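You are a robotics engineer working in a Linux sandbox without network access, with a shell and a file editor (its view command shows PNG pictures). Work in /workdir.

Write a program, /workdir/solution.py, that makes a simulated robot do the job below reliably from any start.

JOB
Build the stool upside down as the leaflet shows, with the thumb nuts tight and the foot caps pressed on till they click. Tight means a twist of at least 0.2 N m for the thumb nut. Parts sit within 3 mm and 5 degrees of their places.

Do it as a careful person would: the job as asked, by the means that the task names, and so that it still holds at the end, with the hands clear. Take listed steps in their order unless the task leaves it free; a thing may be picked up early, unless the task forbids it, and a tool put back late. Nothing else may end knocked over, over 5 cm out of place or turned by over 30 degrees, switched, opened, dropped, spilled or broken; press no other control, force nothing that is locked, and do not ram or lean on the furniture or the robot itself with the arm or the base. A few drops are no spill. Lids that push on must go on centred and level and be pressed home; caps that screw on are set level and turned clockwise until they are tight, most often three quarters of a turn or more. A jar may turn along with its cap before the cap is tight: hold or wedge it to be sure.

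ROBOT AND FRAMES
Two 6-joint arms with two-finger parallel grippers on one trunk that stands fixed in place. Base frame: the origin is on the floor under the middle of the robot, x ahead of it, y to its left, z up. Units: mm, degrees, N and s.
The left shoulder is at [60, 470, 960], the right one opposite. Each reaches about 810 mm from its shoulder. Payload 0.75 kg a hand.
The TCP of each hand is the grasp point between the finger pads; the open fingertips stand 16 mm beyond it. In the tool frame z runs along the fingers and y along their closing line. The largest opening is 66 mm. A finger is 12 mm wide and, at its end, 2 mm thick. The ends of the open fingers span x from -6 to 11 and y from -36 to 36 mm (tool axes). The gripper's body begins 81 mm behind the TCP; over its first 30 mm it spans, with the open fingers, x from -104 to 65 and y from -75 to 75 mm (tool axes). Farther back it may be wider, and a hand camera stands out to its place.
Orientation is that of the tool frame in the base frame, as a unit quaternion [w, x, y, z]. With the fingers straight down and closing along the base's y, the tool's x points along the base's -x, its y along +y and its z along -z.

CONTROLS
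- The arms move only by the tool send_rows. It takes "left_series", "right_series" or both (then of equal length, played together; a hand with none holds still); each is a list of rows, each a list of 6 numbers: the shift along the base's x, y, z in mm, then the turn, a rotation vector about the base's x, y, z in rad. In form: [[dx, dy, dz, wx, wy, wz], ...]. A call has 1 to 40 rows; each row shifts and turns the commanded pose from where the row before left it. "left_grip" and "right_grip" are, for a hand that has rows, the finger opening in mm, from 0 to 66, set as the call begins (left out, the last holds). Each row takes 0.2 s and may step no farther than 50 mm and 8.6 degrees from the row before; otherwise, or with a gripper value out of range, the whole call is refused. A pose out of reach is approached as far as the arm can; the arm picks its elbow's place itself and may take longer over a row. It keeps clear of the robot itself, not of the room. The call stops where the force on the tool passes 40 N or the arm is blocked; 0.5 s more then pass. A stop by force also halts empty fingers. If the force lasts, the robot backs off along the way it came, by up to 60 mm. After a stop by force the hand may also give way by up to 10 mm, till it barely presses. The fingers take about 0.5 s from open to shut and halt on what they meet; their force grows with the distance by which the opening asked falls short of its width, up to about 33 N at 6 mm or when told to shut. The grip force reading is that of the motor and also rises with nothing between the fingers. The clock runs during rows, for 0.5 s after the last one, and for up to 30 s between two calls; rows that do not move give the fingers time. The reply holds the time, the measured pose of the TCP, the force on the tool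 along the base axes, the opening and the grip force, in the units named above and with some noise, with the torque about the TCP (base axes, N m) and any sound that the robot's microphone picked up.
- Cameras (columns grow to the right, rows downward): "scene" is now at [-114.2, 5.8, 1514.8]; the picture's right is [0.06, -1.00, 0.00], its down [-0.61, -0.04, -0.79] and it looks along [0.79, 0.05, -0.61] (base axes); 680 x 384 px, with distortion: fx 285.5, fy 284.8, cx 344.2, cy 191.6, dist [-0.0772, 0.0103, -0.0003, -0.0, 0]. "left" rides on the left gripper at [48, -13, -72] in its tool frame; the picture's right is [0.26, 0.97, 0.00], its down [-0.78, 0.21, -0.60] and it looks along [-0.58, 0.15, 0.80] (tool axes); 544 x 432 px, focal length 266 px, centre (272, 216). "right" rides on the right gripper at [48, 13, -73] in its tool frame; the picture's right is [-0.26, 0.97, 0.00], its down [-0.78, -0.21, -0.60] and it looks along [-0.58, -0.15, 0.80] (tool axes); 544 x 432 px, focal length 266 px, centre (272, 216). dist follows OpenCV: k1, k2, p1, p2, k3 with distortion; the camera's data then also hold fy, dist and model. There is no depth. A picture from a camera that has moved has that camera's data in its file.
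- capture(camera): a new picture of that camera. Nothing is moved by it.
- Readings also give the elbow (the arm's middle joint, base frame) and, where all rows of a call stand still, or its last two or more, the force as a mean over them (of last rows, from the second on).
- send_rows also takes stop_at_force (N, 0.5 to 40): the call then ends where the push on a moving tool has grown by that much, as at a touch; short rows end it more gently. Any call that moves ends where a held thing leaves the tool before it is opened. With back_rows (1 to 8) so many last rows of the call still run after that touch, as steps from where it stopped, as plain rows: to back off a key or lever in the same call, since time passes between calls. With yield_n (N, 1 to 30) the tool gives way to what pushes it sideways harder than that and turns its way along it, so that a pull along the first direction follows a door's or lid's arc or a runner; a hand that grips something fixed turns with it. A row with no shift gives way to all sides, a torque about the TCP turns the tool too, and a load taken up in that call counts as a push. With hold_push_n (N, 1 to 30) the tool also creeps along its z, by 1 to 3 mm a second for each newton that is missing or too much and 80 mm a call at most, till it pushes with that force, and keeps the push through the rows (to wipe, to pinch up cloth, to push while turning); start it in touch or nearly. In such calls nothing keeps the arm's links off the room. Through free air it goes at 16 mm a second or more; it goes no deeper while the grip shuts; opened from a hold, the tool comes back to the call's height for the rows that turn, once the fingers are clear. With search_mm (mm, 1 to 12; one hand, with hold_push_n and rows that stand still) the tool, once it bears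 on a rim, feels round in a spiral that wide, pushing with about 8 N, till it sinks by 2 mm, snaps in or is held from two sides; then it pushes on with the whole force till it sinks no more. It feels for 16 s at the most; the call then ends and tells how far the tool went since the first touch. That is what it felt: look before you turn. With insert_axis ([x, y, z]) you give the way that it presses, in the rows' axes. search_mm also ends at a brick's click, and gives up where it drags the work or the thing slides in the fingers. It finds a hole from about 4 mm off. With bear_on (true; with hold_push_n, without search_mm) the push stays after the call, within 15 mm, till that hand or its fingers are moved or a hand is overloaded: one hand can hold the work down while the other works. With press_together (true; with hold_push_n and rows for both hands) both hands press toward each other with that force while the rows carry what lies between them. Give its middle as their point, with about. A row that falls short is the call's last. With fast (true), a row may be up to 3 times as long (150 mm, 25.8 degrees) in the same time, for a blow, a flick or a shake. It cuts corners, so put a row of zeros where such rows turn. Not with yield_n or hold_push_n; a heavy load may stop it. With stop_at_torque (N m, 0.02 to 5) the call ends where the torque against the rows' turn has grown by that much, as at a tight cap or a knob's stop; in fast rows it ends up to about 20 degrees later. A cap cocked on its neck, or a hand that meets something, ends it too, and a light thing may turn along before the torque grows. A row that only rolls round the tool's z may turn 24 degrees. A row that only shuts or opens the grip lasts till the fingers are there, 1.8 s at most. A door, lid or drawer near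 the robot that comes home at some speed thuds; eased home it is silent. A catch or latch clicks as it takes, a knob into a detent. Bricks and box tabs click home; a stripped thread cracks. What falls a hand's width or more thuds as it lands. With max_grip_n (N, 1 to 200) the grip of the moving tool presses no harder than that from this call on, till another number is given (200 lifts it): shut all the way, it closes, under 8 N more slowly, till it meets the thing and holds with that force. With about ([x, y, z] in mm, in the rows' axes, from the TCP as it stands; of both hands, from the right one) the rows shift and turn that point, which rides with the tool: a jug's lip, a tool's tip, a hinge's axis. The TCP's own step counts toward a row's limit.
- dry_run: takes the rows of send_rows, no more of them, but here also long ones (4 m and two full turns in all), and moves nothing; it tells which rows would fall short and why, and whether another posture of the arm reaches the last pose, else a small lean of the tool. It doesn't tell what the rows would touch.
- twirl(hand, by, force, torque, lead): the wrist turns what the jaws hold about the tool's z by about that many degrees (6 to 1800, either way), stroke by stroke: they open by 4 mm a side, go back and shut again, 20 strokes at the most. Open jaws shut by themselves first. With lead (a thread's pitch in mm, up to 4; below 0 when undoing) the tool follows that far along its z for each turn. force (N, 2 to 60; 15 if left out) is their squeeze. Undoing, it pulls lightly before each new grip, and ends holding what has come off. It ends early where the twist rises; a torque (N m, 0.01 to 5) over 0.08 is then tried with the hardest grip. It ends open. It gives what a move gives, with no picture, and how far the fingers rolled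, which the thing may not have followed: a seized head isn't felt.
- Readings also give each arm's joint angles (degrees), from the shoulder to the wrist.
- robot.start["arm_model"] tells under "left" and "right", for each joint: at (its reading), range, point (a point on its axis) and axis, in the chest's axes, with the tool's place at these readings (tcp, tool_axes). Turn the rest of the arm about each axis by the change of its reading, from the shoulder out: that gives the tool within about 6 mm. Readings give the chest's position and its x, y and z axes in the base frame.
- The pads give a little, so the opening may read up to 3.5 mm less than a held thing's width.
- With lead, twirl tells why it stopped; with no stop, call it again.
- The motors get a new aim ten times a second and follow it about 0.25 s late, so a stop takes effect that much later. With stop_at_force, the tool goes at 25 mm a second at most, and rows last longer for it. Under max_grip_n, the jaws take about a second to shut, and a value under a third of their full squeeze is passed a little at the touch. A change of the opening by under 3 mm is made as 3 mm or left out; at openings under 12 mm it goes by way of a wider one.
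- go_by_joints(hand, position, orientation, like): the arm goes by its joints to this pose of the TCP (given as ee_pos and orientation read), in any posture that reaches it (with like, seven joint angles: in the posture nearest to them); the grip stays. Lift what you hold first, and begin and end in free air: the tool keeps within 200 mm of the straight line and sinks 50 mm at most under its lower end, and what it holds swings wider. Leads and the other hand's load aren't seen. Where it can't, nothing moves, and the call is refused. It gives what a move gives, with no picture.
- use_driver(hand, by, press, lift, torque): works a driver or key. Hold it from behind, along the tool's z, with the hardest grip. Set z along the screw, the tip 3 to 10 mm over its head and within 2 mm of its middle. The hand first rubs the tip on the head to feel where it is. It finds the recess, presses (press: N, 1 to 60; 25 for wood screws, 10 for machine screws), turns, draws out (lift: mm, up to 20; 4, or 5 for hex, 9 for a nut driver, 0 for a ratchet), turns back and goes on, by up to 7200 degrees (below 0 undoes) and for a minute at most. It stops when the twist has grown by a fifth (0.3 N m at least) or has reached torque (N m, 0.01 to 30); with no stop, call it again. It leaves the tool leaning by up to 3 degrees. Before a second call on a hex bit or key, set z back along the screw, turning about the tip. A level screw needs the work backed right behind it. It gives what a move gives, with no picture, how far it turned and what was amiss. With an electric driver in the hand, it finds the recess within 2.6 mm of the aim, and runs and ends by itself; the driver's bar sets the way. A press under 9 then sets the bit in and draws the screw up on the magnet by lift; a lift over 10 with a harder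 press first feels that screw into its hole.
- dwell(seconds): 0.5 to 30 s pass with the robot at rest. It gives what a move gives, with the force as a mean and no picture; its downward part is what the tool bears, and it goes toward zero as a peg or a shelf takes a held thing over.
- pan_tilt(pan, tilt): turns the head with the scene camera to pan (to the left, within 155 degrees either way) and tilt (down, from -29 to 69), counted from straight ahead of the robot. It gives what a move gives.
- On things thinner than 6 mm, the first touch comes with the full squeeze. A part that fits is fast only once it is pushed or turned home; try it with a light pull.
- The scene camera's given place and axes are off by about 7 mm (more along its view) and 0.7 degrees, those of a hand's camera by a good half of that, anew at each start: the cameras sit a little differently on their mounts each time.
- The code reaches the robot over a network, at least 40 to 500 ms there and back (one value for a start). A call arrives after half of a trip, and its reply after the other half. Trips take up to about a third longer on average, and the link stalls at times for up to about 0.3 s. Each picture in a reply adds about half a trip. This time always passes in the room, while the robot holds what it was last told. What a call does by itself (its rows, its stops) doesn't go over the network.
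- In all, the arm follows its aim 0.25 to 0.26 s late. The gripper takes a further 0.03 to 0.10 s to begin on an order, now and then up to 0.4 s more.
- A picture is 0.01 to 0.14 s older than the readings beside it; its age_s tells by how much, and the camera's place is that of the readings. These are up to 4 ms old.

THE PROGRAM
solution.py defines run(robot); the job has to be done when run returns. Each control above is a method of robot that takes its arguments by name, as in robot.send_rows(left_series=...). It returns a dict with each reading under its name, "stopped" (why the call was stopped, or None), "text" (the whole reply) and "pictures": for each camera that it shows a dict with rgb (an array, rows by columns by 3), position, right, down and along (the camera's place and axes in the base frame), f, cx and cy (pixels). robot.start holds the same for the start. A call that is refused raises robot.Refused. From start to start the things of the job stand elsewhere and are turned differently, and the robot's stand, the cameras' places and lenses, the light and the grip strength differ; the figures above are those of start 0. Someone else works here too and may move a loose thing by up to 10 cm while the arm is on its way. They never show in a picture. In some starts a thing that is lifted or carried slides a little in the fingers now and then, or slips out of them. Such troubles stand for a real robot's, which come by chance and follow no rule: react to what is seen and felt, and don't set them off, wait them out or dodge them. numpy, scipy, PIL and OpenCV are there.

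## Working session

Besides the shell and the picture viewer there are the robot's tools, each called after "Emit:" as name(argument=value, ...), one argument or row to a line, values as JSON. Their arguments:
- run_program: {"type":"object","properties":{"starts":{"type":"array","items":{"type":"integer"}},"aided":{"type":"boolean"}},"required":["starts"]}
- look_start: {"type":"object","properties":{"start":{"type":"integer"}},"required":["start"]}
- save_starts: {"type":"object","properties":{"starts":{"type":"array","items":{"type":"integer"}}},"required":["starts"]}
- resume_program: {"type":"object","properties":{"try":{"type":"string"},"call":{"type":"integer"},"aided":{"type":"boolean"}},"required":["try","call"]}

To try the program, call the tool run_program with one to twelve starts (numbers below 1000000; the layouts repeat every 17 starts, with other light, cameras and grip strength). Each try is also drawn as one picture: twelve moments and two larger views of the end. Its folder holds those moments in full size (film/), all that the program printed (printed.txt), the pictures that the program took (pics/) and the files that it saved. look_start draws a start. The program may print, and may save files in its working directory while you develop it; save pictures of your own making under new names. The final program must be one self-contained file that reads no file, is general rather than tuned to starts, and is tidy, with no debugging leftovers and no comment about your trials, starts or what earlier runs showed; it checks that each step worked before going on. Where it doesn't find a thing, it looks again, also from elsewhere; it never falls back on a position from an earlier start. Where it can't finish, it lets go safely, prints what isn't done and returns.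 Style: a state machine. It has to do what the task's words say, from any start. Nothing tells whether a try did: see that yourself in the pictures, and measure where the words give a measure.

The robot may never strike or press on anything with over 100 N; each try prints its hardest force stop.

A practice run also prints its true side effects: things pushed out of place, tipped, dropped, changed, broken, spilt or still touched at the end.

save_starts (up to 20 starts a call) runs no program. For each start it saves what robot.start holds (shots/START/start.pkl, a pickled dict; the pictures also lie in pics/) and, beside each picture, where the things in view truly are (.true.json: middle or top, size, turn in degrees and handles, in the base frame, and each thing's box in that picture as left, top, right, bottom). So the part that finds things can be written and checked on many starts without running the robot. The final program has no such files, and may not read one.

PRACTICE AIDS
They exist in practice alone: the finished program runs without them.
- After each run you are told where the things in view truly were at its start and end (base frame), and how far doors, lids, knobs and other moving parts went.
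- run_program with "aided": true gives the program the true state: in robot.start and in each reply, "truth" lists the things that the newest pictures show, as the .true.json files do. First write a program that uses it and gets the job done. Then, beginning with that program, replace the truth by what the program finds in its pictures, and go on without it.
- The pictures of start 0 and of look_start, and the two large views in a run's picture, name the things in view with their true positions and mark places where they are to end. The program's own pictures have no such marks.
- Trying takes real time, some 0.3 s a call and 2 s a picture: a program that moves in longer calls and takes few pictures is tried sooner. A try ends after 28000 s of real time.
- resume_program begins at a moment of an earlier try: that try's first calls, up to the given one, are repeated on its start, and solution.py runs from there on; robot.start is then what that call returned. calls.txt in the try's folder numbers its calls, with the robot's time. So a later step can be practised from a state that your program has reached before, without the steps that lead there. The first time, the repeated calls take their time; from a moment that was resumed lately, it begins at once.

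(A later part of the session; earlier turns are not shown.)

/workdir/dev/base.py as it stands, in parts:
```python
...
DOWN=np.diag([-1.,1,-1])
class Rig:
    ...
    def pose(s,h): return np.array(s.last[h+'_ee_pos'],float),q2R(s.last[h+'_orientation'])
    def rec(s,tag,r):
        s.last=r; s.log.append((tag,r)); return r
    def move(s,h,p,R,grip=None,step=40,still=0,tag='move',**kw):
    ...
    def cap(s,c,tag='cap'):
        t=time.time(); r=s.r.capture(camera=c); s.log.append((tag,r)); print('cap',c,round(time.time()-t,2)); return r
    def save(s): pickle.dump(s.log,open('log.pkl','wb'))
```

View /workdir/runs/003_start1/film.png

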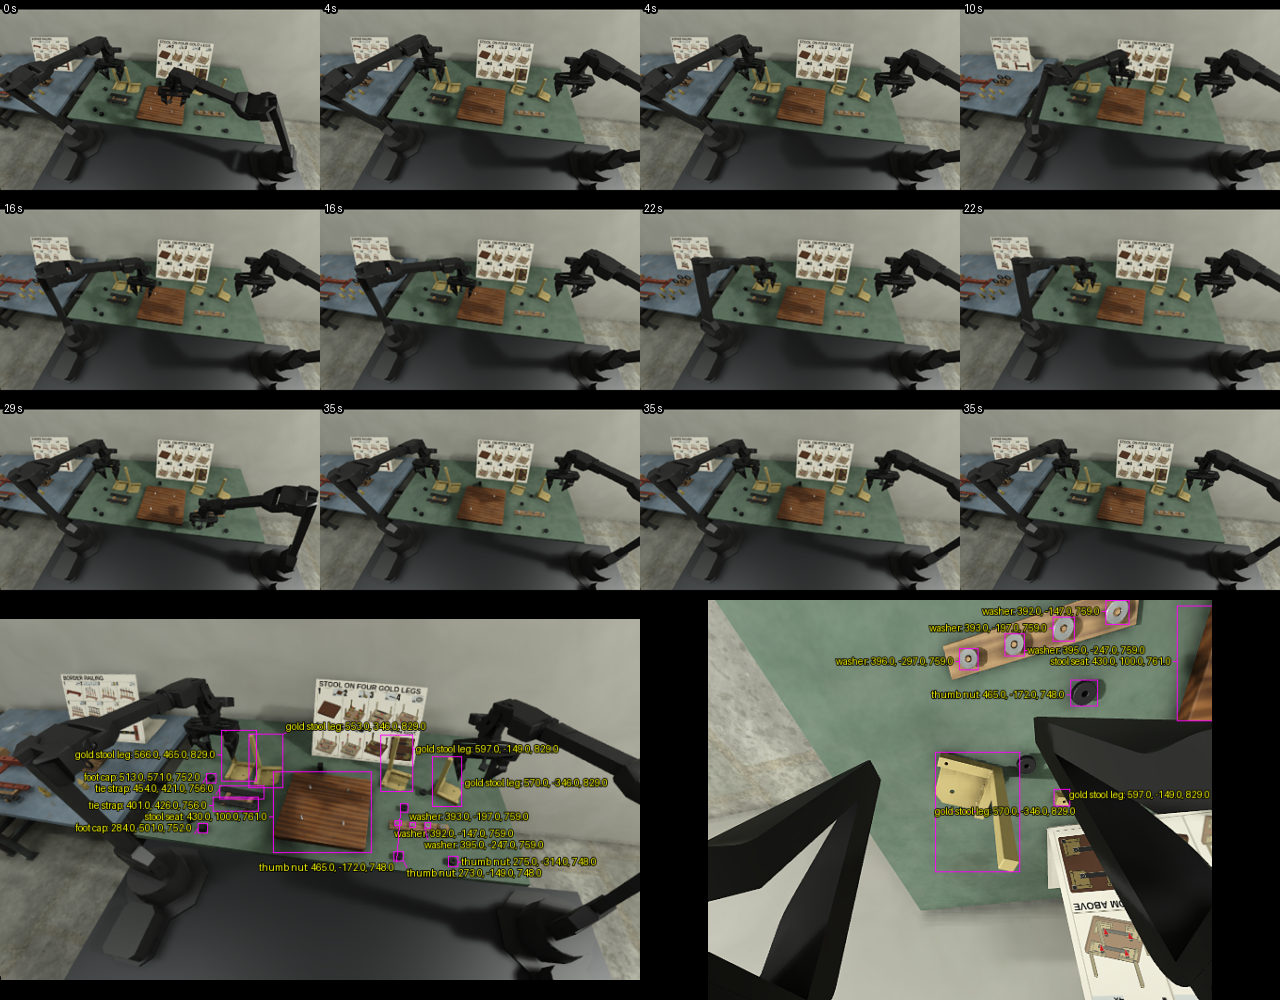

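```bash
cd /workdir; cat > dev/mont.py <<'EOF'
import sys
from PIL import Image, ImageDraw
def mont(files,out,cols=3,scale=1,rot=True,crop=None,labels=None):
    ims=[]
    for i,f in enumerate(files):
        im=Image.open(f).convert('RGB') if isinstance(f,str) else Image.fromarray(f)
        if crop: im=im.crop(crop)
        if rot and (not isinstance(f,str) or 'scene' not in f): im=im.rotate(180)
        if scale!=1: im=im.resize((int(im.width*scale),int(im.height*scale)),Image.LANCZOS)
        lab=labels[i] if labels else (f.split('/')[-1] if isinstance(f,str) else str(i))
        ImageDraw.Draw(im).text((3,3),lab,fill=(255,255,0))
        ims.append(im)
    w=max(i.width for i in ims);h=max(i.height for i in ims)
    rows=(len(ims)+cols-1)//cols
    W=Image.new('RGB',(w*cols,h*rows))
    for j,im in enumerate(ims): W.paste(im,((j%cols)*w,(j//cols)*h))
    W.save(out)
if __name__=='__main__':
    mont(sys.argv[4:],sys.argv[1],int(sys.argv[2]),float(sys.argv[3]))
EOF
P=runs/003_start1/pics; python3 dev/mont.py v/a.png 2 1.4 $P/005_left.png $P/007_left.png $P/010_left.png $P/012_left.png;  python3 dev/mont.py v/b.png 2 1.4 $P/014_left.png $P/018_left.png $P/020_left.png $P/023_left.png; python3 dev/mont.py v/c.png 2 1.4 $P/027_right.png $P/030_right.png $P/032_right.png $P/034_right.png
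```

```text
(no output)
```

View /workdir/v/a.png

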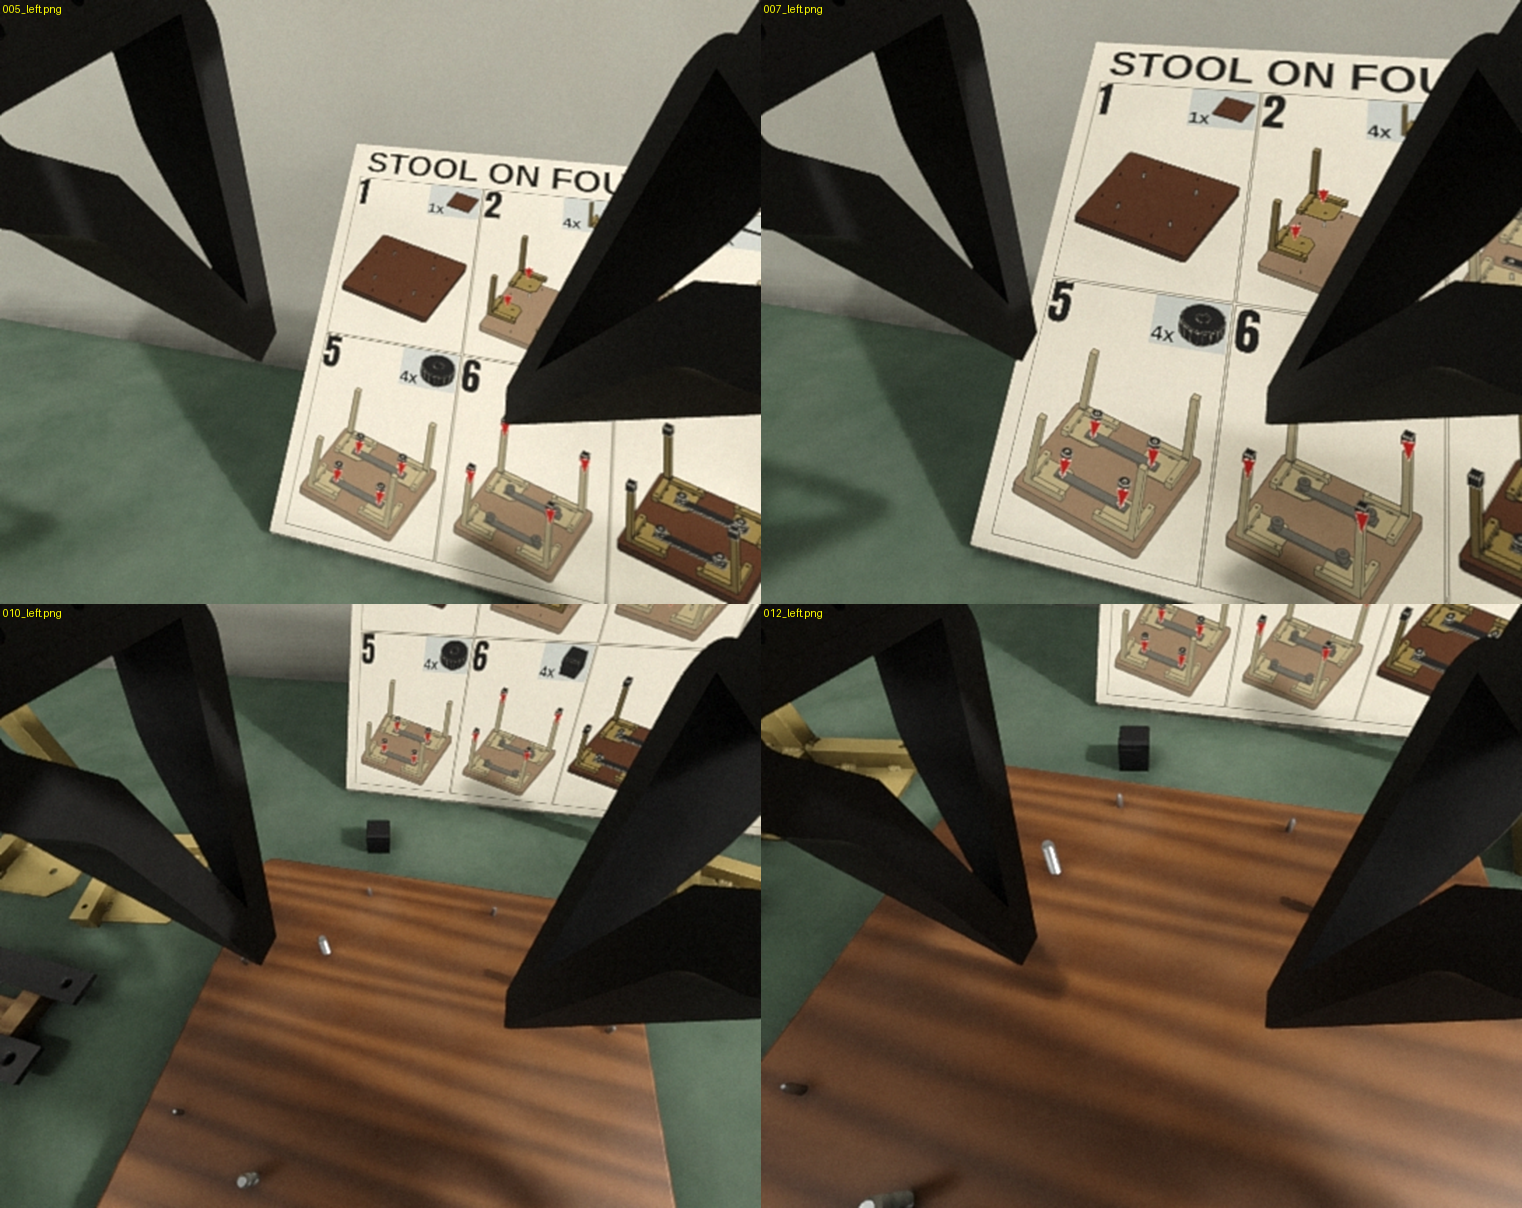

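View /workdir/v/b.png

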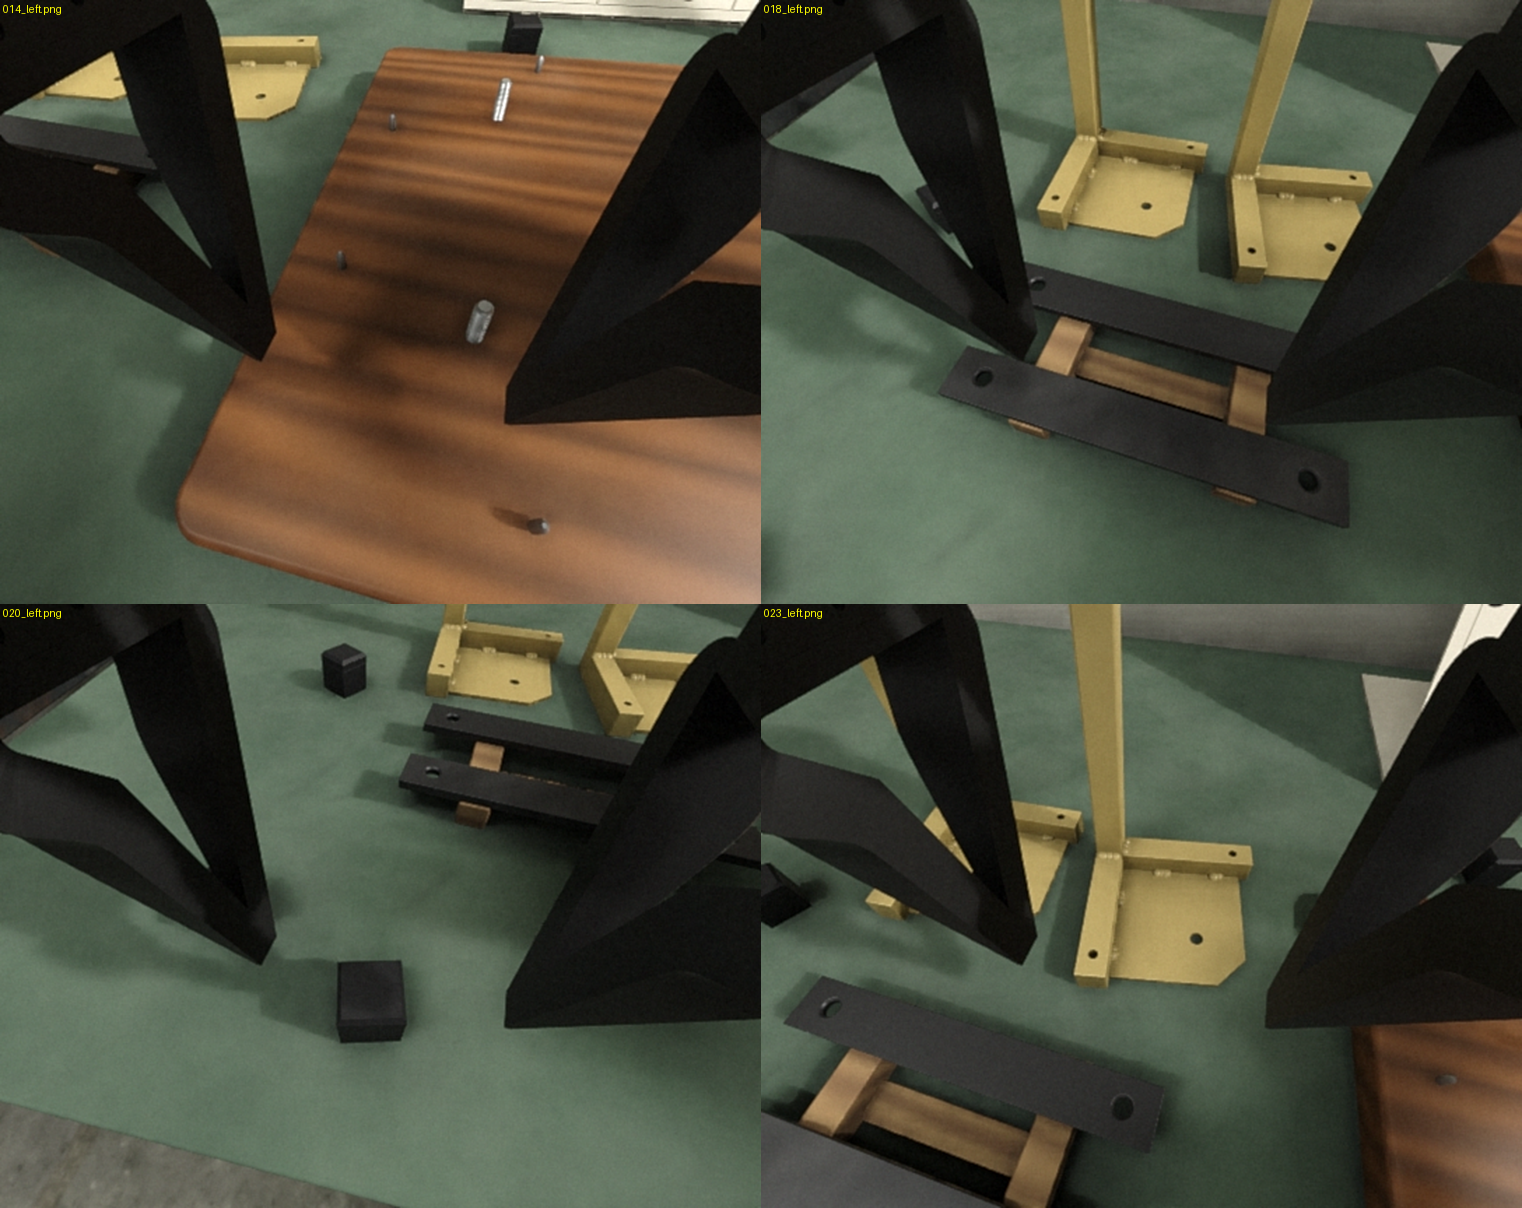

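View /workdir/v/c.png

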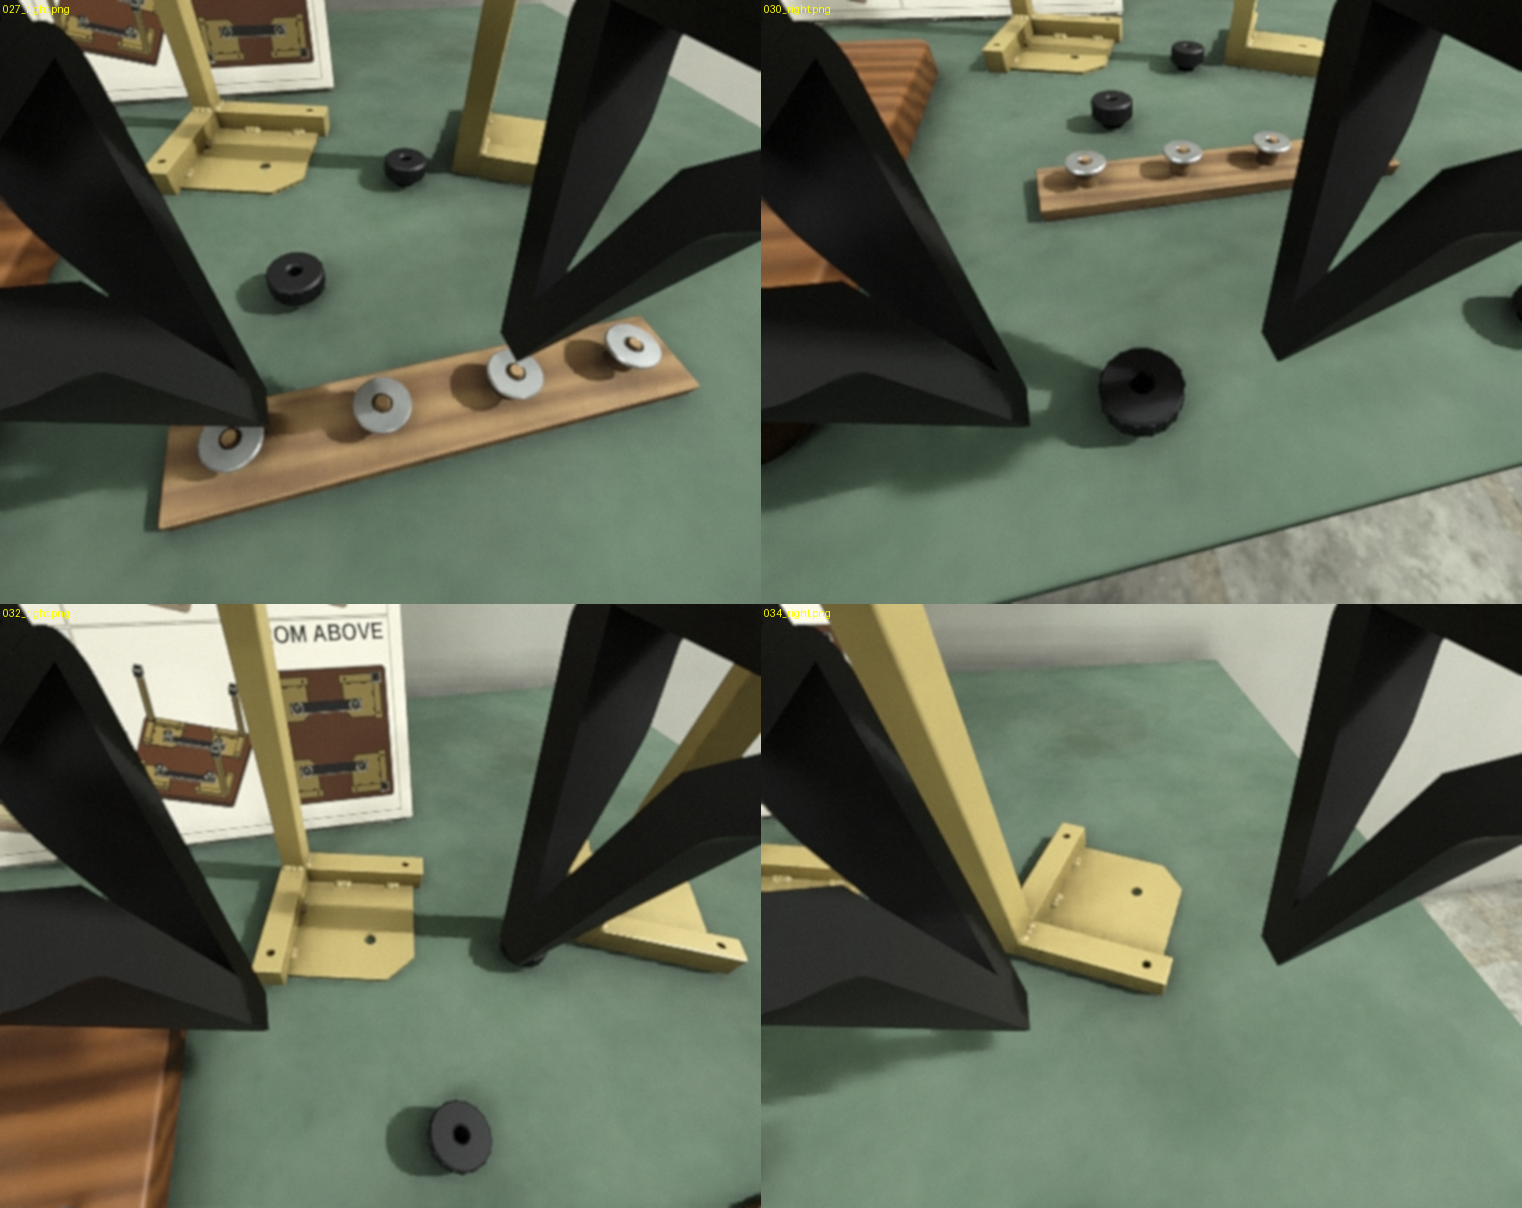

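```bash
cd /workdir
cat > dev/e2.py <<'EOF'
def run(robot):
    g=Rig(robot); g.log.append(('start',robot.start))
    for h,s in(('left',1),('right',-1)):
        p,_=g.pose(h)
        g.move(h,[p[0],p[1],max(p[2],1040)],DOWN)
        g.move(h,[270,s*640,1060],DOWN,step=50)
    r=g.rec('pt',robot.pan_tilt(pan=0,tilt=52)); print(r['text'])
    g.cap('scene')
    g.save()
EOF
cat dev/base.py dev/e2.py > solution.py
```

```text
(no output)
```

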